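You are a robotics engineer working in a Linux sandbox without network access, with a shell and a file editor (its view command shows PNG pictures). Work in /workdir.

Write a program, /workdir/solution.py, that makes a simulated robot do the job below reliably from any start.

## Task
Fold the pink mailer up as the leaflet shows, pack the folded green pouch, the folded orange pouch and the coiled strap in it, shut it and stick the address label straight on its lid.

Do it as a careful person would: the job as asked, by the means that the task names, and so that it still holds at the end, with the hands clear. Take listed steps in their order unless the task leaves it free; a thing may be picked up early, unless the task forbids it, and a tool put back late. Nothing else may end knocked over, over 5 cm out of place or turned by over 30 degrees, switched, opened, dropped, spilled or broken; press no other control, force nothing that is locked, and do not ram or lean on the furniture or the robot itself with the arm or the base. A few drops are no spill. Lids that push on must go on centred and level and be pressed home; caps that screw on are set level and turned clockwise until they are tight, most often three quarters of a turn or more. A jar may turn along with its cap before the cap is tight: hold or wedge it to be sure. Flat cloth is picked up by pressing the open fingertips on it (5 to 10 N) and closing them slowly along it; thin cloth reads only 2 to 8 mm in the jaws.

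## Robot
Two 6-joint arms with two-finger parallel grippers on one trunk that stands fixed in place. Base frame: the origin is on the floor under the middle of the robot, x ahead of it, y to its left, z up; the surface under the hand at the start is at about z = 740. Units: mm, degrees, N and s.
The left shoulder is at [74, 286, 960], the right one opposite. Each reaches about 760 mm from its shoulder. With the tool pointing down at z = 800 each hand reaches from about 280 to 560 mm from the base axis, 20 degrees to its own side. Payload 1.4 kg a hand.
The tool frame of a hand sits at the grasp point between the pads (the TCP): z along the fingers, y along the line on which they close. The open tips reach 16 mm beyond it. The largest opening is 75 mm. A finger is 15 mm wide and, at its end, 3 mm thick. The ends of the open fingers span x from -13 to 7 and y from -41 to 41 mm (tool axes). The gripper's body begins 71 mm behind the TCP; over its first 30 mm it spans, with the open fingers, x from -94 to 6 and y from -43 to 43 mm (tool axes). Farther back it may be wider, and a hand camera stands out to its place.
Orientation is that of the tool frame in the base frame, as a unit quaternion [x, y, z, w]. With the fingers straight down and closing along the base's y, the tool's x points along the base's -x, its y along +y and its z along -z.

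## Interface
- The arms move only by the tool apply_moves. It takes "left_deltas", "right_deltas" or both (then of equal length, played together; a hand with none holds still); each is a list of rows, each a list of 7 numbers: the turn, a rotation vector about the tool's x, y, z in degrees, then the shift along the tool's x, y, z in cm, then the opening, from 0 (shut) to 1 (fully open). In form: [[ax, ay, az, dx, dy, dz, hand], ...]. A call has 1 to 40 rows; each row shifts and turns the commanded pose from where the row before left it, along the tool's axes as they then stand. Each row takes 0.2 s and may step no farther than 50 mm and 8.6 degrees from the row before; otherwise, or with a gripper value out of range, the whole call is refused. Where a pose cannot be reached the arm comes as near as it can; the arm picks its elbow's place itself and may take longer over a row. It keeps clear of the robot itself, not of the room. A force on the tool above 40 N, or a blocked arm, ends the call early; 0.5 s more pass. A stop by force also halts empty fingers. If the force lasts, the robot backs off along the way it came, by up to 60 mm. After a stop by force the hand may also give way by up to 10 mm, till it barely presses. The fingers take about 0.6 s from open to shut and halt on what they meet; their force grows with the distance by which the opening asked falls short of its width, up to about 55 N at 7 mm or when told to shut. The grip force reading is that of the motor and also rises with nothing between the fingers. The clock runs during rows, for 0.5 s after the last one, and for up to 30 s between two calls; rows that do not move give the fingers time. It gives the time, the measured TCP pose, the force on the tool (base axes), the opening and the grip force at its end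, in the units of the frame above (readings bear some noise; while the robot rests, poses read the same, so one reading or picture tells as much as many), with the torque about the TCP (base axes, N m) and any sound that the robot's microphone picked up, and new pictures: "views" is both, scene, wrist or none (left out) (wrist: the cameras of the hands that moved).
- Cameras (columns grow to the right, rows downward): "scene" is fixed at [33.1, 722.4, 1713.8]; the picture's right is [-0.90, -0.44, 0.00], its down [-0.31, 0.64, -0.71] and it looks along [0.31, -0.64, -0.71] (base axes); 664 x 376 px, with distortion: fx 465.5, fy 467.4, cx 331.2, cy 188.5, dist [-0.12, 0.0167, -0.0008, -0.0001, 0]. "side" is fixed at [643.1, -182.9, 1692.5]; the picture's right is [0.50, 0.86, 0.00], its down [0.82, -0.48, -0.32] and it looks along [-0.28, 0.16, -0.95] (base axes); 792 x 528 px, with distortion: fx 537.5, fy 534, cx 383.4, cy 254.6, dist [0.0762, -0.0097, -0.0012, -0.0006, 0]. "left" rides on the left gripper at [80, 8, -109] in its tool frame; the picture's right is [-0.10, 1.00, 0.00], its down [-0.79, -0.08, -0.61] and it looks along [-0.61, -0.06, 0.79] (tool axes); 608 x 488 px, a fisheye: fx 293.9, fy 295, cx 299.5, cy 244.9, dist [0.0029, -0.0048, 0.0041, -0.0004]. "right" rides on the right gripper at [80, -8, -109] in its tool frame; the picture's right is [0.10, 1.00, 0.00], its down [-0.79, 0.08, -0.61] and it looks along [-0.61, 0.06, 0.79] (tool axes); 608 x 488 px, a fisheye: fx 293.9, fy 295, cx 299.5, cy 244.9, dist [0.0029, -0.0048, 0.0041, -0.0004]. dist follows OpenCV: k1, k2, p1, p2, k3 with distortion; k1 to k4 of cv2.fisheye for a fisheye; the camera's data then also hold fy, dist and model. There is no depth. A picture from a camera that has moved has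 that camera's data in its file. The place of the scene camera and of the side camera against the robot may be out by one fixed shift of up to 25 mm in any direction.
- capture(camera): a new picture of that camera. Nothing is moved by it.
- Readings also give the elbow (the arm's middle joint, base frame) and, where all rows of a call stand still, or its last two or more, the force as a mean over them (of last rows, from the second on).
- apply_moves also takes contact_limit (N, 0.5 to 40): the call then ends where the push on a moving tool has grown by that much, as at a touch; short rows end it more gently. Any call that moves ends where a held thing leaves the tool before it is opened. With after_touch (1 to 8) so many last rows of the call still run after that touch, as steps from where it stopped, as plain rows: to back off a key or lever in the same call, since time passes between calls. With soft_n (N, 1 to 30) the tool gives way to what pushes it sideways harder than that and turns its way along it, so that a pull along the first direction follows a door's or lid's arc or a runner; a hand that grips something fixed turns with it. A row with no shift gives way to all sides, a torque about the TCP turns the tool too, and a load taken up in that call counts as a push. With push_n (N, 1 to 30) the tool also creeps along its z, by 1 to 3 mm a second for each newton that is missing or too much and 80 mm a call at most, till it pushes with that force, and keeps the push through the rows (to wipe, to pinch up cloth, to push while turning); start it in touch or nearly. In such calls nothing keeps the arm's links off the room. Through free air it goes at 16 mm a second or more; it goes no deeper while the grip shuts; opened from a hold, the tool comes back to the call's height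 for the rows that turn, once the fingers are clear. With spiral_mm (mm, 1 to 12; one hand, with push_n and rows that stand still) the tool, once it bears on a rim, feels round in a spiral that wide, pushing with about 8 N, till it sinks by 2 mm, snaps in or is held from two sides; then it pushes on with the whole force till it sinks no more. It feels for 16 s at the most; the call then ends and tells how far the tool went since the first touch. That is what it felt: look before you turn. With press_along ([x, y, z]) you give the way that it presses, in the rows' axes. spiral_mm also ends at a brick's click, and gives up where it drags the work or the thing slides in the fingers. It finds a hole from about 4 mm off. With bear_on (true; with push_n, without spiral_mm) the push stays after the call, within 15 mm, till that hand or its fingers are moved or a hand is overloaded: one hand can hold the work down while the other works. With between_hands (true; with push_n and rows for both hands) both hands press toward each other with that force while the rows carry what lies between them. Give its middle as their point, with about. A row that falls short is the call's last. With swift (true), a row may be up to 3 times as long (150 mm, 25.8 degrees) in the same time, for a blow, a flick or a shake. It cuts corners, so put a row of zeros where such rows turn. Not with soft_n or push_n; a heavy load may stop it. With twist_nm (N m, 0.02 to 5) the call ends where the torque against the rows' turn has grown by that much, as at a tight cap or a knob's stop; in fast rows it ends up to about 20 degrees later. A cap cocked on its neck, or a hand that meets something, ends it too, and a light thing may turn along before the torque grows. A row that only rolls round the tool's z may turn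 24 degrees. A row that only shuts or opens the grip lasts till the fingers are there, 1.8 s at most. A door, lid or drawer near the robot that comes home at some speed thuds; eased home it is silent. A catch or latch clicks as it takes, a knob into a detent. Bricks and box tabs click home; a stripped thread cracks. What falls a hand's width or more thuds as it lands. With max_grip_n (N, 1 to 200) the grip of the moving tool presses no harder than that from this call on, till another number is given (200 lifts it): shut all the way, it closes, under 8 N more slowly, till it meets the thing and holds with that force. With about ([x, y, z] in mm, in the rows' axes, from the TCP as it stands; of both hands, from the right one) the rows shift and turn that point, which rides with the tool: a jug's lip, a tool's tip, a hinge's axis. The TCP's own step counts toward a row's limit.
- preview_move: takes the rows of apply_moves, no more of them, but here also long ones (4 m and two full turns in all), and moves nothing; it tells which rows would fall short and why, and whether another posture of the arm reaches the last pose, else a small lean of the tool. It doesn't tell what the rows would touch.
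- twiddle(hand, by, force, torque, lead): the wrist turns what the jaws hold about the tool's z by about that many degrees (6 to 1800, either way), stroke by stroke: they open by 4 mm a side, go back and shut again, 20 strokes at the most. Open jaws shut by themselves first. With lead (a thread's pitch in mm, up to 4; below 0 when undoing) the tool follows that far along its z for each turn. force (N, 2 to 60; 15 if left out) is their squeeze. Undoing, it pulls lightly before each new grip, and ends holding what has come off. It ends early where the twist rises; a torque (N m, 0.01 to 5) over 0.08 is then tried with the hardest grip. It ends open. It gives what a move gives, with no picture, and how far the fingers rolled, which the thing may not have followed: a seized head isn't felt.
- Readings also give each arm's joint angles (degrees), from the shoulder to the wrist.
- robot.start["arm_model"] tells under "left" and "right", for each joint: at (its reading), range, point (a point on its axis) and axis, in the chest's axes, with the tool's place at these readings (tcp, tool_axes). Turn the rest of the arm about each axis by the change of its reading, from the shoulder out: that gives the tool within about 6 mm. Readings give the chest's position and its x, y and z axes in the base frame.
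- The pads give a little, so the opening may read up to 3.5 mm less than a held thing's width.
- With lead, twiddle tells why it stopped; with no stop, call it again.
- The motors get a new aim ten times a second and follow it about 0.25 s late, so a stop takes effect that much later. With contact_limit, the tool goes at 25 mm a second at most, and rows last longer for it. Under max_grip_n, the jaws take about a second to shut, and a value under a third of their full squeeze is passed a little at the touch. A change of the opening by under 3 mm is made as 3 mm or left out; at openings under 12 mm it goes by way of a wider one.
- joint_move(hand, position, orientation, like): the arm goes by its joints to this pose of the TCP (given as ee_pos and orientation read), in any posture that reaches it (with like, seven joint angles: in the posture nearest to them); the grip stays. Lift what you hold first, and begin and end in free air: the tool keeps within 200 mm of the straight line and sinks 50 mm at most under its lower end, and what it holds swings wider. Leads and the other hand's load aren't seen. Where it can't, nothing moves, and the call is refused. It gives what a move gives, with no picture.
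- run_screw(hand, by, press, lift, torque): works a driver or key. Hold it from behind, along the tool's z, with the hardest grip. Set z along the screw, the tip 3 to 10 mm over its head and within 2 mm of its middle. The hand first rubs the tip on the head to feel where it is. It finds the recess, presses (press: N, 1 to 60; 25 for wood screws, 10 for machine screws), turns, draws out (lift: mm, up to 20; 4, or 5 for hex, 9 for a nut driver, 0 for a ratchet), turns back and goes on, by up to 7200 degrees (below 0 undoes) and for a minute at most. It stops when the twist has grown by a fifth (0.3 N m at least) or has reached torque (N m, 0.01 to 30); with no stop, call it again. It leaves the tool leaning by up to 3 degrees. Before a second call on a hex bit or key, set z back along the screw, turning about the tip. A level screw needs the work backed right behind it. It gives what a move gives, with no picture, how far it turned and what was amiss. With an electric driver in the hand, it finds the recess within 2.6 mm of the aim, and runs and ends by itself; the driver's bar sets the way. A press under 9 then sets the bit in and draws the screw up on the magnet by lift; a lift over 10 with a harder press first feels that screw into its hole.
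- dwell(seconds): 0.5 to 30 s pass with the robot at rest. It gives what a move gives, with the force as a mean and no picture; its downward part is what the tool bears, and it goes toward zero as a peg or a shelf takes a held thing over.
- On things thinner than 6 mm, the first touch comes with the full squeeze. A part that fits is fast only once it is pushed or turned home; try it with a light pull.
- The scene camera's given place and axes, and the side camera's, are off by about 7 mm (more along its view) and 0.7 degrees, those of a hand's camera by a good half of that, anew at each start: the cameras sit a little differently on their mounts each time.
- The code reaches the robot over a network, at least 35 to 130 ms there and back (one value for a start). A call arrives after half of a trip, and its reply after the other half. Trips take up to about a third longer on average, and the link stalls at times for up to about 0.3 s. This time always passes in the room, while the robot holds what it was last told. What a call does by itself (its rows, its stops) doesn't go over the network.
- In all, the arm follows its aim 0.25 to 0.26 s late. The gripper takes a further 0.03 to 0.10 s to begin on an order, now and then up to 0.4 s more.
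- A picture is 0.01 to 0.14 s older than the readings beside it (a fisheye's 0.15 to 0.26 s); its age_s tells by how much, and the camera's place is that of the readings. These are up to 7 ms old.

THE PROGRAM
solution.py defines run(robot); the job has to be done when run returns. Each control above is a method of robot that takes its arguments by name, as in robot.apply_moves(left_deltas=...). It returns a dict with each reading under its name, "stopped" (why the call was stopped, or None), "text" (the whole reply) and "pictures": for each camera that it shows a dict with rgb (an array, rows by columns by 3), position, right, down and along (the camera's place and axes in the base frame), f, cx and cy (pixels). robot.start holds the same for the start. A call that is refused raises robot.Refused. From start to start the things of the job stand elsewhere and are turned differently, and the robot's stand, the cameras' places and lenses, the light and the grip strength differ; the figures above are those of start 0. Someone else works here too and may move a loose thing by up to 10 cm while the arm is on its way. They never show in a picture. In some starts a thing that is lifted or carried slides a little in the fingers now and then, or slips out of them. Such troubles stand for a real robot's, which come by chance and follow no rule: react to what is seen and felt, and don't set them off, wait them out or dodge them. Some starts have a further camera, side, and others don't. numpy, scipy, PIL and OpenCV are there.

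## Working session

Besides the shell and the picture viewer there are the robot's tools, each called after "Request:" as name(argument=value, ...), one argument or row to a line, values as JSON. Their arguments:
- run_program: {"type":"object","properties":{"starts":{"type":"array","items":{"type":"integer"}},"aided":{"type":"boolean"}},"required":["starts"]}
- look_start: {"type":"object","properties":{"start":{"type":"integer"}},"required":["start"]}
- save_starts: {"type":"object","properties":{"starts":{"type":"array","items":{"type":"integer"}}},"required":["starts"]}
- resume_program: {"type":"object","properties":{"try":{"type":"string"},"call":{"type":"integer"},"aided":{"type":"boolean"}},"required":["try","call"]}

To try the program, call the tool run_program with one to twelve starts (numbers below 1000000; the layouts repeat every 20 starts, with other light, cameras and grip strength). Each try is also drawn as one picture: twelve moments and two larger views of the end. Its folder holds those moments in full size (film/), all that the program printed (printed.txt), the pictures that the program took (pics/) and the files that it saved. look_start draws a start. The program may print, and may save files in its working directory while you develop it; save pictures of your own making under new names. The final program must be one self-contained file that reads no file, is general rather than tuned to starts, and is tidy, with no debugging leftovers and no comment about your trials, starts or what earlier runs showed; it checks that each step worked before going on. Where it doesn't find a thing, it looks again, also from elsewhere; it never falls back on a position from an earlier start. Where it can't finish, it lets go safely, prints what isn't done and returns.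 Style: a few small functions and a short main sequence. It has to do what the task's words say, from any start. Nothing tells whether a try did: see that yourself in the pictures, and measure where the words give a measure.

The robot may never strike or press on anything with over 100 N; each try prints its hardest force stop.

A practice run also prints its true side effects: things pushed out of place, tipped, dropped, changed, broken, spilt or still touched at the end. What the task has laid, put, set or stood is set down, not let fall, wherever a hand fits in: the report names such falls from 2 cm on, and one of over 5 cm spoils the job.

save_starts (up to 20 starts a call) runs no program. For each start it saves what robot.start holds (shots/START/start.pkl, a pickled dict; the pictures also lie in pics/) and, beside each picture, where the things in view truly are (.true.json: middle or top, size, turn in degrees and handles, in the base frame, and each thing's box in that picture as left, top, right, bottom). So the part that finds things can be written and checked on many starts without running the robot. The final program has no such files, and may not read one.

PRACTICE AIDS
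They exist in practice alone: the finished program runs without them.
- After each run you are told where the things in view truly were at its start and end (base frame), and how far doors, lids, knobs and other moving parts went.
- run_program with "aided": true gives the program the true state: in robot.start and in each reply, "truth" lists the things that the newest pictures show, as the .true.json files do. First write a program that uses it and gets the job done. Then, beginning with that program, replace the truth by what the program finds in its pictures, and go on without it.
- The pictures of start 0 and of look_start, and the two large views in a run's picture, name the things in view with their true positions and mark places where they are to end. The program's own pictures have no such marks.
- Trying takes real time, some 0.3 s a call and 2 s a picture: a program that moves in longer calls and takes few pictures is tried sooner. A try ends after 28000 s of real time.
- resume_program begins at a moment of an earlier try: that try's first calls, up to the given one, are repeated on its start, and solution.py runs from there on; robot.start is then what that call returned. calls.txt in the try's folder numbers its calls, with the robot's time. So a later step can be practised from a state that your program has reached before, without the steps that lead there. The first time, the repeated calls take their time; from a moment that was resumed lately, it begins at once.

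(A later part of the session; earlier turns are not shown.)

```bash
        for attempt in range(200):
            target = place(job.box, (random.uniform(-70, 70), random.uniform(0, 150), 0))
            bearing = np.degrees(np.arctan2(*(target - arm.points[0])[1::-1]))
            R = (rot(Z, bearing) @ rot(Y, random.uniform(-45, 8)) @ rot(X, random.uniform(-30, 30))
                 @ rot(Z, s * (roll + random.uniform(-1, 1) * attempt / 2)) @ np.diag([-1.0, 1, -1]))
            ray = R @ sight
            tip = target - ray * random.uniform(95, 170) / max(-ray[2], 0.01)
            way = Way(pose(R, tip - R @ TIP), 75, NO_LOAD)
            hand = place(way.pose, np.vstack(hand_parts(75)))
            if ray[2] < -0.5 and hand[:, 0].max() < 560 and (s * hand[:, 1]).max() < 270 and arm.reaches(way):
                ways.append(way)
                break
    return ways


def solve_errors(job, sightings):
    """Both arms' errors and the blank's places that explain the sightings best; also how far each is off."""
    arms, size = list(job.arms.values()), len(ERROR_MEAN)
    places = {key: box for _, _, _, key, box in sightings}
    torques = [job.arms[s].weight_torques(q) for s, q, *_ in sightings]

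    def errors(x):
        own = dict(zip(job.arms, x[:2 * size].reshape(2, -1)))
        boxes = {key: box @ flat(*d, 0) for (key, box), d in zip(places.items(), x[2 * size:].reshape(-1, 3))}
        misses = [inv(boxes[key] @ eye @ inv(job.arms[s].camera)) @ job.arms[s].true_pose(q, own[s], torque)
                  for (s, q, eye, key, _), torque in zip(sightings, torques)]
        return np.concatenate([np.r_[miss[:3, 3], 4 * rotvec(miss[:3, :3])] for miss in misses])

    prior = np.r_[ERROR_MEAN, ERROR_MEAN, np.zeros(3 * len(places))]
    sigma = np.r_[ERROR_SIGMA, ERROR_SIGMA, np.full(3 * len(places), 50.0)]
    x = prior
    for tolerance in (50, 10, 4):
        x, left = regress(errors, x, prior, sigma, tolerance)
    for arm, own in zip(arms, x[:2 * size].reshape(2, -1)):
        arm.errors = own
        arm.goal = arm.goal._replace(pose=arm.true_pose())
    job.box = list(places.values())[-1] @ flat(*x[-3:], 0)
    return np.abs(left).reshape(-1, 6).max(1)


def calibrate(job):
    """Learn the arms' errors from pictures of the flat blank, which has to lie still meanwhile."""
    for _ in range(3):
        sightings, views, key = [], [], job.reading["time_s"]
        for s, count in ((RIGHT, 5), (LEFT, 5), (RIGHT, 1)):
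            park(job, -s)
            for way in viewpoints(job, s, count):
                job.travel(s, way)
                view = job.view(s)
                box, _ = search_mailer(view, job.box, FLAT, {}, ((30, 4), (14, 1), (6, 1)))
                eye, box, _, agree, share = fit_outline(view, box, FLAT, [], (15.0, 4.0), 0.01, (28, 20, 12, 8, 5, 4))
                if agree > 60 and share > 0.7:
                    job.box = box
                    sightings.append((s, job.arms[s].joints, inv(box) @ eye, key, box))
                    views.append(view)
        if min(sum(s == side for s, *_ in sightings) for side in job.arms) < 3:
            continue
        job.views = job.views[-20:] + list(zip(views, sightings))
        for s, arm in job.arms.items():
            arm.camera = find_mount(arm, [view for view, sighting in job.views if sighting[0] == s])
        if solve_errors(job, job.sightings + sightings)[-len(sightings):].max() < 6:
            job.sightings += sightings
            for view, (s, q, *_) in job.views:
                view.camera = job.arms[s].true_pose(q) @ job.arms[s].camera
            return
    raise Trouble("could not measure the blank")


def overview(job, s, offsets, x=400):
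    """Pictures of the table from high up on the hand's own side."""
    views = []
    for u in offsets:
        job.travel(s, job.way(s, (u, 0, 230), lean(0, 8), (0.85, -0.5, 0), gap=75, frame=flat(x, 0, -90)), max_grip_n=200)
        views.append(job.view(s))
    return views


def locate(job, name, views=()):
    """Find a thing anywhere on the table: in these views, else in new ones from elsewhere."""
    s = LEFT if name == "label" else RIGHT
    for more in (lambda: views, lambda: overview(job, s, (240, 420), 440), job.fixed_views, lambda: overview(job, s, (560, 330), 340)):
        seen = more()
        score, where = find_exactly(name, seen, flat(450, -300 * s, 0), 400) if seen else (0, None)
        if score > 0.4:
            job.things[name] = where
            return
    raise Trouble(f"could not find the {name}")


def survey(job):
    """Find the blank, calibrate on it, then find the other things and the free part of the table."""
    views = [View(picture, camera_pose(picture)) for picture in job.robot.start["pictures"].values()]
    for s in sorted(job.arms, key=lambda s: s * job.arms[s].goal.pose[1, 3]):
        park(job, s)
    score, job.box = find("mailer", views + job.fixed_views(), flat(380, 0, 0), 320, 8)
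    if score < 0.25:
        score, job.box = find("mailer", overview(job, RIGHT, (100, 300)), flat(380, 0, 0), 320, 8)
    if score < 0.25:
        raise Trouble("could not find the mailer")
    calibrate(job)
    seen = {}
    for s, offsets in ((RIGHT, (20, 220, 420, 600)), (LEFT, (200, 400))):
        seen[s] = overview(job, s, offsets)
        park(job, s)
    job.table = Table(seen[RIGHT] + seen[LEFT] + [view for view, _ in job.views], job.box)
    for name in (*ITEMS, "label"):
        locate(job, name, seen[LEFT if name == "label" else RIGHT])
    job.table.take_in(job.things)

E
cat > d_place.py <<'E'

# ---------------------------------------------------------------- making room

Item = namedtuple("Item", "half_size u floor")
ITEMS = {"green pouch": Item((48, 23), -25, CARD), "orange pouch": Item((48, 23), -25, CARD + 18),
         "strap": Item((20, 20), 48, CARD)}
# Room that the card and the low hands take up in the mailer's frame, as (u0, u1, v0, v1).
FLAT_ROOM = [(-235, 235, -70, 70), (-155, 155, 70, 225), (-92, 170, 225, 294)]
FOLDING_ROOM = [(-190, 190, 0, 135)]
SWEEP_ROOM = [(-395, 395, -150, 105)]
ITEM_ROOM = [(-250, 260, -140, 300), (-350, 350, -90, 90)]
FEEDER = (-60, 60, -16, 102)
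BLANK = np.vstack([points[::2] for points in RIMS.values()])


def outside(room, frame, points):
    """How far each point lies outside the room's rectangles; below 0 inside."""
    u, v, _ = place(inv(frame), points).T
    return np.min([np.max([u0 - u, u - u1, v0 - v, v - v1], 0) for u0, u1, v0, v1 in room], 0)


class Table:
    """A map of the bare table top, and of what stands on it beyond the blank."""
    STEP, RADIUS, CENTRE = 6, 720, flat(420, -60, 0)

    def __init__(self, views, box):
        ticks = np.arange(-self.RADIUS, self.RADIUS + 0.1, self.STEP)
        u, v = np.meshgrid(ticks, ticks)
        self.cells = place(self.CENTRE, np.dstack([u, v, 0 * u]).reshape(-1, 3))
        maps = np.array([view.plan(view.evidence(wood), self.CENTRE, self.RADIUS, self.STEP) for view in views])
        blank = cv2.dilate(np.uint8(outside(FLAT_ROOM[:2] + [(-80, 80, -110, 275)], box, self.cells) < -8).reshape(u.shape), np.ones((3, 3)))
        self.bare = (maps.max(0) > 0.5) | (blank > 0)
        self.taken = (maps.min(0) < -0.5) & (self.cells[:, 0] > box[0, 3] + 100).reshape(u.shape)
        self.nearest = box[0, 3] - 30
        self.obstacles = self.feeder = self.spots = None

    def take_in(self, things):
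        for name, item in ITEMS.items():
            a, b = np.add(item.half_size, 25)
            self.bare |= (outside([(-a, a, -b, b)], things[name], self.cells) < 0).reshape(self.bare.shape)
        solid = cv2.morphologyEx(np.uint8(self.taken & ~self.bare), cv2.MORPH_OPEN, np.ones((4, 4)))
        self.feeder = place(things["label"], rim(rectangle(*FEEDER), 10))
        self.obstacles = np.vstack([self.cells[(solid - cv2.erode(solid, np.ones((5, 5)))).ravel() > 0], self.feeder])
        free = cv2.erode(cv2.morphologyEx(np.uint8(self.bare), cv2.MORPH_CLOSE, np.ones((5, 5))), np.ones((19, 19)))
        self.spots = self.cells[free.ravel() > 0][::7]

    def intrusion(self, room, frame, obstacles=None):
        return max(0, -outside(room, frame, self.obstacles if obstacles is None else obstacles).min())


def choose_stations(job):
    """Where to raise the back wall, while the blank is long, and where to do the rest."""
    table, ys = job.table, np.arange(-140, 81, 20)
    first = {(x, y): 30 * table.intrusion(FLAT_ROOM, flat(x, y, -90)) + 2 * max(0, 320 - x) + 0.3 * abs(y)
             for x in np.arange(max(250, min(400, table.nearest)), 421, 10) for y in ys}
    second = {(x, y): 30 * table.intrusion(FOLDING_ROOM, flat(x, y, -90)) + 0.5 * abs(x - 420) + 0.3 * abs(y)
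              + 10 * table.intrusion(SWEEP_ROOM, flat(x, y, -90), table.feeder) for x in np.arange(380, 421, 10) for y in ys}
    pairs = [(a, b) for a in first for b in second if abs(b[1] - a[1]) <= 0.3 * (b[0] - a[0])]
    best = min(pairs, key=lambda p: first[p[0]] + second[p[1]] + 0.2 * abs(p[1][0] - p[0][0]) + 0.3 * abs(p[1][1] - p[0][1]))
    job.stations = [flat(x, y, -90) for x, y in best]


def slide_path(job):
    """Poses that take the flat blank to its station, with a detour where the straight way is blocked."""
    start, end = job.box, job.stations[0]
    routes = [[start, end]] + [[start, pose(start[:3, :3], via), pose(end[:3, :3], via), end]
                               for via in block(np.arange(260, 441, 45), np.arange(-200, 101, 50), [TABLE])]
    room = [(-225, 225, -60, 60), (-146, 146, -118, 205), (-85, 85, 205, 283)]

    def poses(route):
        return [blend(a, b, t) for a, b in zip(route, route[1:])
                for t in np.linspace(0, 1, int(np.divide(apart(a, b), (25, 7)).max()) + 2)[1:]]

    def cost(path):
        return len(path) + sum(max(job.table.intrusion(room, T) - 3, 0) + max(job.table.nearest - 20 - T[0, 3], 0) for T in path)

    return [start] + min(map(poses, routes), key=cost)


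def hold_way(job, s, spot, box, out, z, force=(0, 0, 0)):
    """Shut fingertips at a notch of the blank's rim, leaning as far as the arm needs to get there."""
    point = place(box, (*spot, z)) + out
    radial = (point - job.arms[s].points[0]) * (1, 1, 0)
    along = lean(12) @ flat(0, 0, -90)[:3, :3].T * (1, s, 1) + unit(radial) * np.interp(np.linalg.norm(radial), (420, 580, 660), (0, 0.5, 0.9))
    R = aim(along, np.array([-0.2, -s, 0]))
    T = pose(R, point - R @ TIP)
    return Way(T, 0, wrench(T, np.array(force, float)))


def slide_blank(job):
    """Set a fingertip in each of two opposite notches and slide the blank along its path as far as they can."""
    path = slide_path(job)

    def stretch(spots):
        for k, box in enumerate(path):
            tips = {s: place(box, (*spot, 0)) for s, spot in spots.items()}
            near_feeder = min(np.linalg.norm(job.table.feeder - tip, axis=1).min() for tip in tips.values()) < 40
            if near_feeder or tips[LEFT][1] - tips[RIGHT][1] < 125 or not all(
                    job.arms[s].reaches(hold_way(job, s, spots[s], box, 0, 0)) for s in spots):
                return k
        return len(path)

    notches = (((104, 120), (-104, 120)), ((0, -111), (86, 226)), ((0, -111), (-86, 226)))
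    spots = max(({RIGHT: a, LEFT: b} for pair in notches for a, b in (pair, pair[::-1])), key=stretch)
    path = path[:stretch(spots)]
    if len(path) < 2:
        raise Trouble("no hold on the blank is within reach")

    def both(*steps):
        def way(s, box, out, z, squeeze=0, before=None):
            inward = box[:3, :3] @ unit([*np.subtract(spots[-s], spots[s]), 0])
            drift = np.zeros(3) if before is None else place(box, (*spots[s], 0)) - place(before, (*spots[s], 0))
            force = squeeze * (inward - 1.5 * Z) + 1.6 * drift / (np.linalg.norm(drift) + 2)
            return hold_way(job, s, spots[s], box, -out * inward, z, force)
        return {s: [way(s, *step) for step in steps] for s in spots}

    for s, (way,) in both((path[0], 14, 90)).items():
        job.travel(s, way)
    job.move(both((path[0], 14, 15)))
    job.move(both((path[0], 14, 0), (path[0], 12, 0, 1.5), (path[0], 0, 0, 2),
                  *[(box, 0, 0, 2, before) for before, box in zip(path, path[1:])], (path[-1], 0, 0, 2)), 50, 15)
    job.box = path[-1]
    job.move(both((job.box, 8, 1), (job.box, 14, 90)), 80)
    job.rest(LEFT)
    job.look(RIGHT)


def at_station(job, station):
    distance, angle = apart(job.box, station)
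    return distance < 14 and angle < 5 and job.box[0, 3] - station[0, 3] > -10


# ---------------------------------------------------------------- the things to pack

Grip = namedtuple("Grip", "lean offset tilt opening")


def item_way(job, frame, grip, z, gap):
    """The hand over an item whose u points toward the camera; z counts from where it grips."""
    R = rot(X, grip.tilt)
    height = 4 + 7 * polar(grip.lean)[1] + gap / 2 * abs(polar(grip.tilt)[1])
    return job.way(RIGHT, (grip.offset, 0, height + z), R @ lean(grip.lean), R @ OUT, gap, frame=frame)


def choose_grip(job, name, packable):
    """The easiest grip within reach, as a frame on the item and how the hand sits in it; None if there is none."""
    round_item = name == "strap"
    options = block(range(0, 360, 20 if round_item else 180), (0,) if round_item else (0, 12, -12, 24, -24),
                    (14, 22) if packable else (14, 22, 4, 32, 42), (0,) if round_item else (10, 22),
                    (0,) if packable else (0, 8, -8, 14, -14), (75, 62))
    others = [([(-a, a, -b, b)], job.things[other]) for other, ((a, b), *_) in ITEMS.items() if other != name]
    toward = job.arms[RIGHT].points[0] - job.things[name][:3, 3]

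    def cost(option):
        heading, skew, leaning, offset, tilt, opening = option
        facing = unit(toward[:2]) @ polar(yaw_of(job.things[name]) + heading + 30)
        return abs(skew) / 12 + abs(leaning - 14) / 12 + offset / 15 + abs(tilt) / 5 + (75 - opening) / 10 - facing / 2

    for heading, skew, *grip in sorted(options, key=cost):
        frame, grip = job.things[name] @ flat(0, 0, heading + skew, 0), Grip(*grip)
        tips = place(frame, block(grip.offset + np.array([-18, 8]), np.array([-1, 1]) * (grip.opening / 2 + 3), [0]))
        if (all(outside(room, other, tips).min() > 3 for room, other in others)
                and all(job.arms[RIGHT].reaches(item_way(job, frame, grip, z, grip.opening), 6) for z in (0, 70))):
            return frame, grip
    return None


def pick(job, name, packable):
    """Look at an item from close above, grip it, and return its frame and the grip."""
    for _ in range(4):
        choice = choose_grip(job, name, packable)
        if choice is None:
            raise Trouble(f"no grip on the {name} is within reach")
        frame, grip = choice
        job.travel(RIGHT, item_way(job, frame, grip, 75, grip.opening), max_grip_n=200)
        score, seen = find_exactly(name, [job.view(RIGHT)], job.things[name], 130)
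        if score < 0.4:
            job.go(RIGHT, raised(job.arms[RIGHT].goal, 80))
            locate(job, name)
            continue
        before, job.things[name] = job.things[name], seen
        turn = 0 if name == "strap" else (yaw_of(inv(before) @ seen) + 90) % 180 - 90
        if apart(before, seen)[0] < 25 and abs(turn) < 12:
            frame = pose(rot(Z, turn) @ frame[:3, :3], seen[:3, 3])
            job.go(RIGHT, *[item_way(job, frame, grip, z, grip.opening) for z in (40, 20)])
            job.go(RIGHT, item_way(job, frame, grip, 0, grip.opening), speed=60)
            width = 2 * ITEMS[name].half_size[1]
            job.go(RIGHT, *[item_way(job, frame, grip, 0, width)._replace(gap=0)] * 6, max_grip_n=20)
            if holds(job, name):
                return frame, grip
            job.go(RIGHT, *[item_way(job, frame, grip, z, grip.opening) for z in (0, 0, 0, 75)], max_grip_n=200)
    raise Trouble(f"could not grip the {name}")


def holds(job, name):
    return -14 < job.gap(RIGHT) - 2 * ITEMS[name].half_size[1] < 8


def carried(job, name, frame, grip, z):
    return item_way(job, frame, grip, z, 2 * ITEMS[name].half_size[1])._replace(gap=0)


def item_clearance(job, points):
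    """How far points are from all that the mailer and the hands will sweep."""
    if "tray" in job.done:
        return outside([(-120, 190, -90, 120)], job.box, points)
    frames = [*slide_path(job)[::2], *job.stations]
    return np.min([outside(ITEM_ROOM[:1] if k < len(frames) - 2 else ITEM_ROOM, frame, points) for k, frame in enumerate(frames)], 0)


def well_placed(job, name):
    a, b = ITEMS[name].half_size
    corners = place(job.things[name], block((-a, a), (-b, b), [0]))
    return item_clearance(job, corners).min() > 0 and choose_grip(job, name, True) is not None


def set_aside(job, name):
    """Carry an item low over the table to a free spot from which it can be packed."""
    frame, grip = pick(job, name, False)
    shoulder, spots = job.arms[RIGHT].points[0], job.table.spots
    reach = np.linalg.norm((spots - shoulder)[:, :2], axis=1)
    room = np.min([np.linalg.norm(spots - job.things[other][:3, 3], axis=1) for other in ITEMS if other != name], 0)
    spots = spots[(item_clearance(job, spots) > 58) & (room > 105) & (reach < 500) & (spots[:, 0] > 290) & (spots[:, 1] < job.box[1, 3])]
    targets = (flat(*spot[:2], np.degrees(np.arctan2(*(shoulder - spot)[1::-1])) + turn)
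               for spot in sorted(spots, key=lambda spot: np.linalg.norm(spot - frame[:3, 3])) for turn in (30, 60))
    target = next((T for T in targets if all(job.arms[RIGHT].reaches(item_way(job, T, g, 0, 75), 12)
                                             for g in (grip, Grip(14, 10, 0, 75)))), frame)
    job.go(RIGHT, carried(job, name, frame, grip, 26), speed=80)
    if holds(job, name):
        job.travel(RIGHT, carried(job, name, target, grip, 26))
        job.things[name] = target
    if holds(job, name):
        job.go(RIGHT, carried(job, name, target, grip, 1), speed=60)
    low = job.arms[RIGHT].goal._replace(gap=grip.opening)
    job.go(RIGHT, low, low, low, raised(low, 80), max_grip_n=200)
    score, seen = find_exactly(name, [job.view(RIGHT)], job.things[name], 130)
    job.things[name] = seen
    if score < 0.4:
        job.go(RIGHT, raised(low, 160))
        locate(job, name)


def make_room(job):
    """Move the items out of the way and slide the blank to where both hands can work on it."""
    choose_stations(job)
    for name in sorted(ITEMS, key=lambda name: job.things[name][1, 3]):
        until(job, f"set the {name} aside", lambda: well_placed(job, name), set_aside, name)
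    job.go(RIGHT, raised(job.arms[RIGHT].goal, max(0, 140 - job.tip(RIGHT)[2])))
    job.look(RIGHT)
    until(job, "slide the blank", lambda: at_station(job, job.stations[0]), slide_blank, tries=5)
    calibrate(job)
    job.views = []
    job.rest(RIGHT)


def pack_item(job, name):
    """Set an item down in the tray, with the jaws across it and the hand clear of the lid."""
    if choose_grip(job, name, True) is None:
        set_aside(job, name)
    frame, grip = pick(job, name, True)
    item, tilted = ITEMS[name], grip._replace(tilt=8)
    spot = job.box @ flat(item.u, 3, 0, item.floor)
    job.go(RIGHT, carried(job, name, frame, grip, 26), speed=80)
    if holds(job, name):
        job.travel(RIGHT, carried(job, name, job.box @ flat(185, -15, 0, 0), tilted, 85))
    if holds(job, name):
        job.go(RIGHT, carried(job, name, job.box @ flat(item.u, -10, 0, 0), tilted, 85))
    if holds(job, name):
        job.go(RIGHT, carried(job, name, spot, tilted, 70 - item.floor), carried(job, name, spot, tilted, 22), speed=80)
        job.go(RIGHT, carried(job, name, spot, tilted, 1), speed=40)
        low = job.arms[RIGHT].goal._replace(gap=job.gap(RIGHT) + 10)
        job.go(RIGHT, low, low, low, low, raised(low, 30), speed=60)
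        job.go(RIGHT, item_way(job, spot @ flat(10, -12, 0, 0), tilted, 95 - item.floor, 60), max_grip_n=200)
    else:
        job.go(RIGHT, raised(job.arms[RIGHT].goal, max(0, 100 - job.tip(RIGHT)[2]))._replace(gap=60), max_grip_n=200)
        job.travel(RIGHT, item_way(job, spot @ flat(10, -12, 0, 0), tilted, 95 - item.floor, 60))
    score, seen = find_exactly(name, [job.view(RIGHT)], spot, 90)
    inside = score > 0.25 and outside([(-70, 70, -36, 36)], job.box, seen[None, :3, 3])[0] < 0
    job.look(RIGHT)
    if inside:
        job.things[name] = seen
        job.done.add(name)
    else:
        locate(job, name)

E
cat > e_fold.py <<'E'

# ---------------------------------------------------------------- holding the card

def hold(job, s, u, v, force=20, inward=8, forward=28, camera=NEAR):
    """Press the card down on the table with the shut fingertips."""
    def at(z, push=0):
        return job.way(s, (u, v, CARD + z), lean(inward, forward), camera, force=(0, 0, -push))
    job.travel(s, at(88))
    job.go(s, at(12))
    job.go(s, at(0), at(0, force), speed=30)


def release(job, s, height=88):
    job.go(s, unloaded(job.arms[s].goal), raised(job.arms[s].goal, height))


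def grab(job, s):
    """Hold the tray down by its front wall."""
    def at(z, gap, push=0):
        return job.way(s, (56, -56.6, z), lean(40), OUT, gap, force=(0, 0, -push))
    job.travel(s, at(95, 30))
    job.go(s, at(42, 30))
    job.go(s, *[at(42, 0)] * 4, max_grip_n=200)
    if not 0.8 < job.gap(s) < 8:
        raise Trouble("the front wall is not between the fingers")
    job.go(s, at(42, 0, 12))


def ungrab(job, s):
    way = unloaded(job.arms[s].goal)
    job.go(s, way, way._replace(gap=36), withdrawn(way, 50)._replace(gap=36))


def curl(job, s, point, toward, camera, tilt, force=23, grip=8, span=71, forward=0):
    """Lift a flap's edge: one finger presses beside its crease, the other grips the edge and tilts up."""
    for start, share in ((-3.5, 0.25), (-4.5, 0.1), (-6, 0)):
        def at(z, angle, gap, push=0):
            along = rot(toward, forward) @ (toward * polar(angle)[1] - Z * polar(angle)[0])
            return job.way(s, (*point, z), along, camera, gap, (0, 0, -push), -toward,
                           share=np.interp(angle, (start, start + 6), (share, 1)))
        job.travel(s, at(70 if start == -3.5 else 22, start, 75), max_grip_n=200)
        job.go(s, at(12, start, 75))
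        job.go(s, at(CARD, start, 75), at(CARD, start, 75, force), speed=30)
        job.go(s, *[at(CARD, start, span - 2, force)._replace(gap=span - 11)] * 8, max_grip_n=grip)
        gap = job.gap(s)
        if gap > span - 9:
            job.go(s, *[at(CARD, a, gap, force)._replace(gap=span - 16) for a in np.linspace(start, tilt, 6)], spin=12)
            return job.gap(s) > span - 13
        job.go(s, unloaded(job.arms[s].goal))
    raise Trouble("the fingers slid over the card's edge")


def uncurl(job, s):
    way = job.arms[s].goal._replace(gap=75)
    job.go(s, way._replace(load=way.load * 0.8), unloaded(way), raised(way, 60), max_grip_n=200)


def curl_side(job, s, tilt=35, forward=0):
    """Bend the end of a side up a little, so that a finger can get under it later."""
    near = np.clip(300 - job.box[0, 3], 0, 25)
    for _ in range(2):
        held = curl(job, s, (151, near - forward / 1.5), X, NEAR, tilt, grip=6, forward=forward - near / 3)
        job.wait(2, s)
        uncurl(job, s)
        if held:
            break
    job.look(s, {("inner", s): (0, 40)})
    job.done.add(("curl", s))


# ---------------------------------------------------------------- front and back walls

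def wall_point(end, angle, radius, off=0):
    """(v, z) of a point this far from a wall's crease, and off its outer face."""
    v, z = WALL_FOOT + radius * polar(angle) + off * polar(angle - 90)
    return end * v, z


def wall_force(end, angle, force):
    return 0, end * force * polar(angle + 90)[0], force * polar(angle + 90)[1]


def felt_angle(job, end):
    """A wall's angle, from the fingertip that presses on it."""
    _, v, z = job.tip(RIGHT)
    return np.degrees(np.arctan2(z - WALL_FOOT[1], end * v - WALL_FOOT[0])) % 360 - 2 * end


def press_over(job, end, at):
    """Press a wall far past upright, harder and harder, so that it springs back to upright."""
    name, angle = WALL[end], 138
    goal = 146 + 4 * sum((name, k) in job.done for k in range(3))
    for force in range(12, 30, 2):
        job.push(RIGHT, [at(angle + 2, force)] * 8, 20, 0)
        if apart(job.arms[RIGHT].true_pose(), job.arms[RIGHT].goal.pose)[0] > 24:
            raise Trouble(f"the finger slid off the {name} wall")
        angle = min(felt_angle(job, end), 156)
        if angle >= goal:
            break
    job.push(RIGHT, [at(angle, 9)], 40, 0)
    job.wait(2)
    job.done.add((name, (goal - 146) // 4))
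    job.angles.update({name: 88, **{(name + " ear", s): -25 for s in job.arms}})


def walls_unsure(end):
    return {WALL[end]: (0, 130), **{(WALL[end] + " ear", s): (-50, 10) for s in (RIGHT, LEFT)}}


def back_way(job, angle, u, radius, leaning, bearing, force=0, off=0, steep=0):
    return job.way(RIGHT, (u, *wall_point(BACK, angle, radius, off)), slant(leaning, bearing),
                   force=wall_force(BACK, angle + steep, force))


def under_lid(job, angle):
    """The finger under the tuck, lifting the back wall and the lid as one."""
    return back_way(job, angle, np.interp(angle, (5, 25), (55, 48)), 198 - max(0, angle - 60) / 3, 62, 30 - angle / 3.2,
                    min(angle / 15, 1.2), min(angle / 10, 5))


def beside_lid(job, angle):
    return [back_way(job, angle, u, radius, leaning, 30 - angle / 3.2, off=5) for u, radius, leaning in ((205, 150, 45), (150, 200, 62))]


def lift_back(job):
    """The left hand tips the back wall up by its ear; the right one gets under the tuck and lifts."""
    job.travel(RIGHT, back_way(job, 35, 190, 150, 45, 30))
    job.go(RIGHT, back_way(job, 8, 125, 195, 60, 30))
    curl(job, LEFT, (110, 48), Y, OUT, 5, span=66)
    job.go(RIGHT, back_way(job, 2, 100, 198, 62, 30), back_way(job, 3, 56, 198, 62, 30), speed=60)
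    uncurl(job, LEFT)
    hold(job, LEFT, 50, max(-35, 245 - job.box[0, 3]), inward=25, forward=0, camera=OUT)
    job.go(RIGHT, *[under_lid(job, a) for a in range(5, 81, 5)], speed=100)
    job.wait(1)
    job.go(RIGHT, *[unloaded(under_lid(job, a)) for a in range(75, 24, -10)], *beside_lid(job, 28)[::-1], speed=120)
    release(job, LEFT)
    job.rest(LEFT)
    job.look(RIGHT, {"back": (0, 80)})


def bend_back(job):
    """Fold the back wall far over, with the left hand on the side that lies flat."""
    start, room = max(job.angles["back"] - 10, 10), job.box[0, 3] - 235
    hold(job, LEFT, 152, -15, inward=30, forward=0)
    job.travel(RIGHT, beside_lid(job, start + 15)[0])
    job.go(RIGHT, beside_lid(job, start)[1], unloaded(under_lid(job, start)))
    job.go(RIGHT, *[under_lid(job, a) for a in np.arange(start + 5, 96, 5)], speed=100)

    def over(angle, radius, leaning, off):
        radius = max(48, min(radius, room / -polar(angle)[0]))
        return back_way(job, angle, 10, radius, leaning, 0, 250 / radius, off)

    job.push(RIGHT, [over(105, 175, 55, 5), over(120, 150, 48, 5), over(135, 130, 42, 5)], 100, 0.6)
    job.push(RIGHT, [over(136, 100, 38, 4), over(137, 70, 34, 3), over(138, 48, 30, 3)], 60, 0.6)
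    press_over(job, BACK, lambda angle, force: back_way(job, angle, 10, 48, 30, 0, force, 2, 12))
    job.go(RIGHT, *[back_way(job, *step) for step in (
        (140, 10, 48, 30, 0, 5, 3), (125, 30, 50, 42, 0, 2, 7), (105, 50, 50, 52, 0, 1, 8), (80, 70, 50, 52, 0, 0, 10),
        (70, 120, 50, 52, 0, 0, 22), (70, 190, 80, 45, 10, 0, 22))], speed=80)
    release(job, LEFT)
    job.rest(LEFT)
    job.look(RIGHT, walls_unsure(BACK))


def shove(job, station):
    """Push the mailer forward by its back wall with both hands."""
    def both(*steps):
        forward = np.interp(job.box[0, 3], (260, 320), (20, 34))
        return {s: [job.way(s, (78, v, z), lean(24, forward), OUT, frame=box) for v, z, box in steps] for s in job.arms}
    job.move(both((15, 90, job.box), (30, 16, job.box)))
    job.move(both(*[(56, 16, blend(job.box, station, t)) for t in np.linspace(0, 1, 4)]), 50)
    job.box = station
    job.move(both((25, 20, station), (10, 90, station)))
    job.rest(LEFT)
    job.look(RIGHT, {"back": (50, 110)})


def lift_front(job):
    """Curl the front wall's edge up, then lift it on with the pad of one finger."""
    def at(angle, radius, grip=0, force=0, forward=28, depth=0):
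        v, z = wall_point(FRONT, angle, radius, 1.4)
        push = force * polar(angle + 90) - grip * polar(angle)
        return job.way(RIGHT, (65, v, z), lean(np.interp(angle, (10, 90), (5, 30)), forward), OUT,
                       np.interp(angle, (60, 100), (45, 25)), (0, -push[0], push[1]), -Y, depth)
    job.travel(RIGHT, job.way(RIGHT, (100, -60, 95), lean(0, 5), OUT, 75))
    curl(job, RIGHT, (55, -46), -Y, OUT, 15, force=22)
    job.wait(2)
    uncurl(job, RIGHT)
    job.go(RIGHT, at(60, 80, forward=10, depth=9), at(30, 78, depth=9), at(8, 70, depth=9))
    hold(job, LEFT, 50, 8, 22, 30, 16, OUT)
    job.go(RIGHT, at(8, 60, depth=9), at(8, 60, 4, depth=9), speed=25)
    job.go(RIGHT, *[at(a, 60, np.interp(a, (20, 55), (4, 0)), min(3.8, (a - 8) / 4), depth=9) for a in (12, 20, 30, 40, 50, 60)], speed=30)
    job.go(RIGHT, *[at(a, 51, 0, 4.5, 30 - (a - 60) / 8) for a in (70, 80, 90, 100)], speed=30)
    job.go(RIGHT, *[at(a, 51, 0, force, 25) for a, force in ((90, 2), (70, 0), (45, 0))], at(45, 80, forward=15), at(75, 110, forward=15), speed=60)
    release(job, LEFT)
    job.rest(LEFT)
    job.look(RIGHT, {"front": (0, 80)})


def front_way(job, s, angle, force=0, radius=48, off=2.5, steep=0, u=45, inward=32):
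    along = lean(np.interp(angle, (45, 90), (20, inward)), np.interp(angle, (45, 90, 140), (24, 36, 26)))
    return job.way(s, (u, *wall_point(FRONT, angle, radius, off)), along, OUT, force=wall_force(FRONT, angle + steep, force))


def bend_front(job):
    """Fold the front wall far over, with the left hand on the base."""
    def at(*arguments, **options):
        return front_way(job, RIGHT, *arguments, **options)
    start = min(job.angles["front"], 70)
    hold(job, LEFT, 40, 30, 17, 34, 20, OUT)
    job.travel(RIGHT, at(75, 0, 105, 14))
    job.go(RIGHT, at(start + 5, 0, 85, 16), at(start, 0, 52, 12))
    job.push(RIGHT, [at(a, min((a - start - 8) / 11, 5), 52, steep=np.interp(a, (70, 100), (0, 15)))
                     for a in np.linspace(start + 10, 135, 9)], share=1.2)
    press_over(job, FRONT, lambda angle, force: at(angle, force, off=1.5, steep=15))
    job.go(RIGHT, at(140, 5), at(120, 2), at(100), at(80), at(70), at(70, 0, 100, 10), speed=60)
    release(job, LEFT)
    job.rest(LEFT)
    job.look(RIGHT, walls_unsure(FRONT))


def fold_walls(job):
    """Fold the back wall and the front wall up."""
    for s in job.arms:
        until(job, "curl a side", lambda: ("curl", s) in job.done, curl_side, s)
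    until(job, "lift the back wall", lambda: job.angles["back"] > 18, lift_back, tries=4)
    until(job, "fold the back wall", lambda: job.angles["back"] > 76, bend_back)
    until(job, "move the mailer up", lambda: job.box[0, 3] > job.stations[1][0, 3] - 22, shove, job.stations[1])
    until(job, "lift the front wall", lambda: job.angles["front"] > 22, lift_front, tries=4)
    until(job, "fold the front wall", lambda: job.angles["front"] > 78, bend_front)


# ---------------------------------------------------------------- ears and sides

def fold_ear(job, s, end):
    name = (WALL[end] + " ear", s)
    wall = polar(min(job.angles[WALL[end]], 90) - 2)
    up, inward = np.r_[0, end * wall[0], wall[1]], np.r_[0, -end * wall[1], wall[0]]

    def at(angle, off=5, force=0, height=20, radius=None):
        c, n = polar(angle)
        radial, onward = c * X + n * inward, c * inward - n * X
        radius = radius or np.interp(angle, (-40, 10), (52, 38))
        point = np.array([92.4, end * WALL_FOOT[0], WALL_FOOT[1]]) + height * up + radius * radial - off * onward
        if end == BACK:
            return job.way(s, point, slant(48, np.interp(angle, (-30, 0, 70, 150), (10, 15, 45, 80))), force=force * onward)
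        return job.way(s, point - np.interp(angle, (110, 150), (5, 0)) * onward,
                       slant(42, np.interp(angle, (-30, 0, 50), (15, 5, -2))), OUT, force=force * onward)

    start = np.clip(job.angles[name] - 4, -48, -15)
    job.travel(s, at(start, 14, height=95, radius=90))
    job.go(s, at(start, 16, height=30, radius=70), at(start, 16))
    job.go(s, *[at(a, 5, min(1.6, (a - start) / 15)) for a in np.linspace(start, 150, 19)], speed=70)
    job.wait(2, s)
    job.go(s, *[at(a) for a in (130, 105, 85, 65)], at(55, 15, height=80, radius=65), speed=90)
    job.angles[name] = 86
    job.done.add(name)


def ears_in(job, s):
    return all((wall + " ear", s) in job.done and job.angles[wall + " ear", s] > 45 for wall in WALL.values())


def fold_ears(job, s):
    job.look(s, {(wall + " ear", s): (-50, 90) for wall in WALL.values()})
    hold(job, -s, 45, -5)
    for end in (BACK, FRONT):
        if job.angles[WALL[end] + " ear", s] < 45 or (WALL[end] + " ear", s) not in job.done:
            fold_ear(job, s, end)
    release(job, -s)
    job.rest(-s)
    job.look(s, {(wall + " ear", s): (-50, 90) for wall in WALL.values()})


def true_up_walls(job, s):
    """Push the back and the front wall to upright again; their creases keep them there."""
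    def back(angle, off=8, u=120, radius=125, force=0):
        return job.way(s, (u, *wall_point(BACK, angle, radius, off)), slant(58, 0), force=wall_force(BACK, angle, force))

    def front(angle, force, radius, off):
        return front_way(job, s, angle, force, radius, off, u=70, inward=20)

    if job.angles["back"] < 88:
        start = job.angles["back"] - 5
        job.travel(s, back(100, 0, 195, 120))
        job.go(s, back(start, 12, 180), back(start, 12))
        job.go(s, back(start + 6), back(94, force=0.5), speed=60)
        job.go(s, back(84), back(82, 12, 180), back(100, 0, 195, 120))
    if job.angles["front"] < 88:
        start = job.angles["front"] - 8
        job.travel(s, front(start, 0, 105, 10))
        job.go(s, front(start, 0, 45, 10))
        job.go(s, front(92, 1, 45, 2), speed=40)
        job.go(s, front(78, 0, 45, 10), front(78, 0, 105, 10))
    job.angles.update(back=max(job.angles["back"], 89), front=max(job.angles["front"], 88))


def raise_side(job, s):
    """Get the fingertips under the curled end of a side and lift it till the outer wall stands."""
    def low(u, z, leaning=55):
        return job.way(s, (u, 28, z), slant(leaning, 15))

    def at(outer, inner, radius, force, bearing):
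        u, z = (95.7, 1.4) + 61.1 * polar(outer) + 6.8 * polar((outer + inner) / 2) + radius * polar(inner) + 3 * polar(inner - 90)
        return job.way(s, (u, 28, z), slant(56, bearing), force=force * np.insert(polar(inner + 90), 1, 0))

    job.travel(s, low(245, 90, 45))
    job.go(s, low(245, 12))
    job.go(s, low(240, 3), low(205, 3), speed=40)
    job.go(s, *[at(a, a + 25, 38, 1.2, 15 + a / 3) for a in range(0, 51, 10)],
           *[at(a, a + 28, 40, 2, 15 + a / 3.5) for a in range(60, 91, 10)], speed=60)


def roll_side(job, s):
    """Fold a side up and roll it over the ears: one finger backs the outer wall, the other turns the inner one in."""
    def straddle(angle, radius, inward, forward, force=2.5):
        u, z = (95.7, 62.5) + 6.8 * polar((90 + angle) / 2) + radius * polar(angle) + 1.4 * polar(angle - 90)
        R = rot(Y, inward)
        return job.way(s, (u, 28, z), R @ rot(X, forward) @ -Z, R @ NEAR, min(75, (98 - u) / polar(inward)[0]),
                       force * np.insert(polar(angle + 90), 1, 0), -X)

    def jaws(z, gap, push=0):
        way = job.way(s, (97.5 - max(gap, 9) / 2, 30, z), lean(0, 47), gap=gap)
        return way._replace(load=wrench(way.pose, -push * Z, np.array([6, 0, -71])))

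    chain, clicks = [(name, s) for name in ("outer", "top", "inner")], job.clicks
    hold(job, -s, 15, -3, inward=10, forward=30)
    true_up_walls(job, s)
    if job.angles[chain[0]] < 25:
        raise_side(job, s)
        job.angles.update(zip(chain, (90, 45, 45)))
        job.push(s, [straddle(120, 40, 50, 34, 2), straddle(140, 40, 48, 37), straddle(160, 40, 42, 40)], 40, 1, 25)
    else:
        swing = job.box @ hinge(np.array([s * 95.7, 0, 1.4]), s * Y, max(0, 92 - job.angles[chain[0]]) * 0.7) @ inv(job.box)
        way = straddle(160, 42, 36, 40, 0)
        way = Way(swing @ way.pose @ pose(p=(0, 0, 0)), 75, NO_LOAD)
        job.travel(s, withdrawn(way, 70))
        job.go(s, way, speed=60)
    job.push(s, [straddle(180, 38, 33, 43)], 40, 1, 25)
    job.push(s, [straddle(200, 41, 24, 45), straddle(220, 45, 12, 47), straddle(236, 48, 3, 47), jaws(17, 36, 1)], 30, 0, 20)
    holder = job.arms[-s].goal
    job.go(-s, holder._replace(load=wrench(holder.pose, -8 * Z)))
    job.go(s, *[jaws(17, gap) for gap in (32, 28, 24, 20, 17, 14, 10)], *[jaws(18, 0)] * 3, speed=20)
    if job.gap(s) < 11:
        job.go(s, jaws(17, 11), jaws(15, 11, 3), jaws(11, 11, 20), speed=15)
    job.go(s, jaws(17 if job.gap(s) > 11 else 12, 14), jaws(17, 30), withdrawn(jaws(17, 30), 75))
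    if 0 <= job.clicks - clicks < 2 and job.gap(s):
        seat_side(job, s)
    release(job, -s)
    job.rest(-s)
    if job.clicks > clicks:
        job.angles.update(dict.fromkeys(chain + [(wall + " ear", s) for wall in WALL.values()], 90), back=90, front=90)
        job.fixed.update(chain + [(wall + " ear", s) for wall in WALL.values()])
        job.look(s)
    else:
        job.look(s, dict(zip(chain, ((0, 95), (0, 100), (0, 110)))))
        if job.angles[chain[0]] < 25:
            curl_side(job, s, 15, 30)


def seat_side(job, s):
    """Press on top of a rolled side, to make its tabs click into their slots."""
    def at(z, push=0):
        return job.way(s, (91, 0, z), lean(5, 20), force=(0, 0, -push))
    job.go(s, at(110), at(78))
    job.go(s, at(64), at(64, 5), speed=20)
    if job.tip(s)[2] > 57:
        job.go(s, at(63.5, 20), speed=20)
    job.go(s, at(64), at(110))


def fold_sides(job):
    """Turn the four ears in, then fold both sides up and roll them over."""
    for s in (RIGHT, LEFT):
        until(job, "fold the ears in", lambda: ears_in(job, s), fold_ears, s)
    for s in (LEFT, RIGHT):
        until(job, "roll a side over", lambda: ("inner", s) in job.fixed, roll_side, s, tries=4)
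    job.fixed.update(WALL.values())
    job.angles.update(back=90, front=90)
    job.done.add("tray")

E
cat > f_close.py <<'E'

# ---------------------------------------------------------------- the lid

def lid_frame(lid):
    return hinge(np.r_[0, LID_HINGE], X, lid)


def lid_point(lid, radius, off=0):
    """(v, z) of a point on the lid, this far from its hinge and off its outer face."""
    return LID_HINGE + radius * polar(lid + 90) + off * polar(lid)


def tuck_point(lid, tuck, radius, off):
    return lid_point(lid, LID_LENGTH) + radius * polar(lid + tuck + 90) + off * polar(lid + tuck)


def fold_wing(job, s):
    def at(angle, off=5, force=0, radius=38):
        c, n = polar(angle)
        radial, onward = np.array([c, -n, 0]), np.array([-n, -c, 0])
        point = place(lid_frame(job.angles["lid"] + c * force * 4), np.r_[85, LID_HINGE] + 54 * Z + radius * radial - off * onward)
        along = slant(np.interp(angle, (0, 150), (52, 56)), np.interp(angle, (-20, 0, 70, 160), (0, 8, 45, 85)))
        return job.way(s, point, along, force=force * onward)
    grab(job, -s)
    job.travel(s, at(90, 90, radius=60))
    job.go(s, at(0, 16, radius=95), at(0, 16))
    job.push(s, [at(a, 5, min(2.8, a / 8)) for a in range(0, 161, 10)], 70)
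    job.wait(2.5, s)
    job.push(s, [at(a) for a in (135, 110, 85, 65)] + [at(60, 30, radius=80)], 90, 1.2)
    job.angles["wing", s] = 93
    ungrab(job, -s)
    job.rest(-s)
    job.look(s, {("wing", s): (0, 110), "lid": (-25, 25)})


def drag(job, box):
    """Slide the tray by the hand that holds its front wall."""
    way = unloaded(job.arms[LEFT].goal)
    moved = way._replace(pose=box @ inv(job.box) @ way.pose)
    job.go(LEFT, way, moved, moved._replace(load=wrench(moved.pose, -12 * Z)), speed=50, spin=15)
    job.box = box


def crease_tuck(job):
    """Pinch the tuck and turn it about its crease."""
    def at(tuck, lid, gap=0, moment=0, back=0):
        frame = lid_frame(job.angles["lid"] + lid) @ hinge(np.array([0, 56.6, 171.9]), X, tuck)
        way = job.way(RIGHT, place(frame, (58, 56.6, 203.9 + back)), frame[:3, :3] @ lean(20), OUT, gap, (0, moment / 0.11, 0))
        lever = (place(job.box @ frame, (58, 56.6, 171.9)) - place(way.pose, TIP)) / 1000
        return way._replace(load=way.load + np.r_[0, 0, 0, job.box[:3, 0] * moment + np.cross(lever, way.load[:3])])
    grab(job, LEFT)
    job.travel(RIGHT, job.way(RIGHT, (150, -20, 250), lean(20, 35), OUT, 60))
    job.go(RIGHT, at(45, -15, 60, back=75), at(25, -3, 60, back=45), at(20, 0, 60))
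    job.go(RIGHT, *[at(20, 0)] * 5, max_grip_n=15)
    if job.gap(RIGHT) > 0.8:
        job.push(RIGHT, [at(tuck, lid, moment=0.19) for tuck, lid in ((40, -3), (65, -8), (88, -16), (108, -26))], 100, 1, 30)
        job.wait(2)
        job.push(RIGHT, [at(85, -10, moment=0.08), at(65, -3), at(65, -3, 40), at(65, -3, 40, back=45)], 100, 1, 30)
    else:
        job.go(RIGHT, at(20, 0, 60), at(25, -3, 60, back=45), at(45, -15, 60, back=75))
    job.go(RIGHT, job.way(RIGHT, (140, -50, 230), lean(25, 35), OUT), max_grip_n=200)
    ungrab(job, LEFT)
    job.rest(LEFT)
    job.look(RIGHT, {"tuck": (0, 110), "lid": (-25, 25)})


def nose(job, lid, tuck, force, forward, off=2.5, radius=12, u=10, inward=18, gap=30, tilt=0):
    """The fingertip nearer the robot on the tuck's outer face."""
    R = rot(X, forward)
    return job.way(RIGHT, (u, *tuck_point(lid, tuck, radius, off)), R @ lean(inward), R @ OUT, gap,
                   -force * np.r_[0, polar(tilt)[::-1]], -Y)


def bend_tuck(job):
    """Press the tuck far over, so that it stays square to the lid."""
    def at(lid, tuck, force, off=3.5, radius=40):
        lid += lean_back
        return nose(job, lid, tuck, force, np.interp(lid + tuck, (60, 150), (25, 62)), off, radius, 35, 22, 0, 90 - lid - tuck)
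    start, lean_back = job.angles["tuck"], job.angles["lid"] + 4
    grab(job, LEFT)
    if job.box[0, 3] < 405:
        drag(job, flat(420, job.box[1, 3], -90))
    job.travel(RIGHT, job.way(RIGHT, (140, -40, 235), lean(25, 35), OUT))
    job.go(RIGHT, at(-4, start, 0, 30, 50), at(-4, start, 0, 12))
    job.push(RIGHT, [at(np.interp(a, (58, 80, 100, 150), (-4, 5, 3, -13)), a, min(4.6, (a - start) * 0.09))
                     for a in np.linspace(start, 155, 11)])
    job.wait(2.5)
    job.push(RIGHT, [at(-6, 130, 1), at(-4, 105, 0), at(-4, 85, 0), at(-4, 80, 0, 20)], 70)
    job.go(RIGHT, job.way(RIGHT, (140, -40, 215), lean(25, 35), OUT))
    ungrab(job, LEFT)
    job.rest(LEFT)
    job.look(RIGHT, {"tuck": (30, 120), "lid": (-25, 25)})
    job.done.add("tuck")


def shut_lid(job):
    """Lower the lid with one finger on it and one on the tuck, steer the tuck inside, and press the lid home."""
    def wedge(lid, tuck, on_lid, on_tuck, force, off=2.5):
        a, b = lid_point(lid, LID_LENGTH - on_lid, off), tuck_point(lid, tuck, on_tuck, off)
        R = rot(X, np.degrees(np.arctan2(*(a - b)[::-1])))
        return job.way(RIGHT, (10, *(a + b) / 2), R @ lean(18), R @ OUT, np.linalg.norm(a - b), (0, 0, -force))

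    def top(lid, force, forward=-5, off=2.5):
        return job.way(RIGHT, (10, *lid_point(lid, LID_LENGTH - 30, off)), rot(X, forward) @ lean(18), OUT, 50, (0, 0, -force), Y)

    lid, tuck = job.angles["lid"], job.angles["tuck"]
    if lid < 25:
        job.travel(RIGHT, job.way(RIGHT, (130, -10, 215), lean(20, 22), OUT, 30))
        job.go(RIGHT, nose(job, lid, tuck, 0, 22, 18))
        job.go(RIGHT, nose(job, lid, tuck, 0, 22), nose(job, lid + 3, tuck + 4, 5, 21, tilt=14),
               nose(job, max(10, lid + 8), tuck + 10, 5, 17, tilt=10), nose(job, max(20, lid + 10), tuck + 8, 4.3, 11, tilt=3), speed=30)
        job.go(RIGHT, nose(job, max(30, lid + 12), tuck + 5, 3.2, 5), wedge(42, tuck + 3, 20, 20, 2.4), wedge(50, tuck + 3, 20, 20, 2), speed=40)
    else:
        way = wedge(min(lid, 55), tuck, 34, 34, 0, 6)
        job.travel(RIGHT, withdrawn(way, 60))
        job.go(RIGHT, way, speed=60)
    job.go(RIGHT, wedge(50, tuck, 34, 34, 1, 4), wedge(50, tuck, 36, 36, 1.5), speed=30)
    job.go(RIGHT, wedge(52, 105, 36, 36, 1.8), wedge(54, 118, 36, 36, 1.8), speed=30)
    job.go(RIGHT, wedge(62, 118, 35, 33, 2.2), wedge(69, 114, 35, 29, 2.2), speed=30)
    job.go(RIGHT, wedge(72, 112, 35, 28, 3.2), wedge(77, 106, 33, 21, 3.4), speed=20)
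    job.go(RIGHT, top(77, 3.2, 20), top(78, 3.2, 0), speed=20)
    job.go(RIGHT, top(84, 3.5), top(90, 4), speed=20)
    job.go(RIGHT, top(90, 14), speed=30)
    job.wait(1.5)
    job.go(RIGHT, top(90, 0), top(90, 0, off=75))
    job.angles.update(lid=90, tuck=90)
    job.look(RIGHT, {"lid": (0, 92), "tuck": (30, 120)})


def close_mailer(job):
    """Fold the wings and the tuck in, and shut the lid."""
    for s in (LEFT, RIGHT):
        until(job, "fold a wing", lambda: job.angles["wing", s] > 78, fold_wing, s)
    until(job, "crease the tuck", lambda: job.angles["tuck"] > 35, crease_tuck)
    until(job, "fold the tuck", lambda: "tuck" in job.done and job.angles["tuck"] > 68, bend_tuck)
    until(job, "shut the lid", lambda: job.angles["lid"] > 85, shut_lid, tries=4)
    job.angles.update({"lid": 90, "tuck": 90, ("wing", RIGHT): 90, ("wing", LEFT): 90})
    job.fixed.update(CREASES)


# ---------------------------------------------------------------- the label

LABEL_PLACE = flat(19, 0, 0, 0)
LID_TOP = 63.0
Pinch = namedtuple("Pinch", "camera pitch turn")


def label_way(job, frame, pinch, v, z, gap=0):
    """The left hand at the near end of a label, one finger over it and one under."""
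    R = rot(X, -pinch.pitch) @ rot(Z, pinch.turn)
    return job.way(LEFT, (0, v, z), R @ Y, R @ (pinch.camera * X), gap, frame=frame)


def press_way(job, u, v, z, force=0, box=None):
    return job.way(RIGHT, (u, v, z), lean(35, -5), OUT, force=(0, 0, -force), frame=box)


def plan_label(job):
    """A pinch that reaches the label on its feeder, and a pose of the mailer in which it reaches the lid."""
    left, right = job.arms[LEFT], job.arms[RIGHT]
    pinches = [Pinch(*p) for p in block((1, -1), (32, 37, 42), (0, 10, -10, 20, -20))]
    pinches = [p for p in pinches if all(left.reaches(label_way(job, job.things["label"], p, v, z), 4) for v, z in ((-29, 75), (-50, 100)))]
    moves = block((0, 20, 40, 60, 80), (0, -8, -16, -24, -32, -40, 8, 16))

    def cost(option):
        pinch, (ahead, turn) = option
        return (pinch.pitch - 32) / 4 + abs(pinch.turn) / 4 + ahead / 30 + abs(turn) / 8 + (ahead > 0 or turn != 0)

    for pinch, (ahead, turn) in sorted(itertools.product(pinches, moves), key=cost):
        box = job.box @ flat(0, ahead + abs(turn) * 1.2, turn, 0)
        if (job.table.intrusion([(-110, 130, -60, 80)], box) == 0 and right.reaches(press_way(job, 25, 35, LID_TOP, box=box), 6)
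                and all(left.reaches(label_way(job, box @ LABEL_PLACE, pinch, v, z), 7) for v, z in ((-15, 115), (-27, 68), (-50, 72)))):
            return pinch, box
    raise Trouble("the label cannot be brought to the lid")


def push_mailer(job):
    """Push the shut mailer by its front wall with both hands, to where the label can be laid on it."""
    box = plan_label(job)[1]

    def both(*steps):
        return {s: [job.way(s, (70, v, z), lean(20, 18), OUT, frame=frame) for v, z, frame in steps] for s in job.arms}

    job.move(both((-78, 105, job.box), (-76, 28, job.box)))
    job.move(both(*[(-60, 28, blend(job.box, box, t)) for t in np.linspace(0, 1, 4)], (-57, 28, box)), 50, 15)
    job.box = box
    job.move(both((-76, 30, box), (-78, 105, box)))
    job.rest(LEFT)
    job.look(RIGHT)


def see_label(job):
    """Measure the label on its feeder from close above."""
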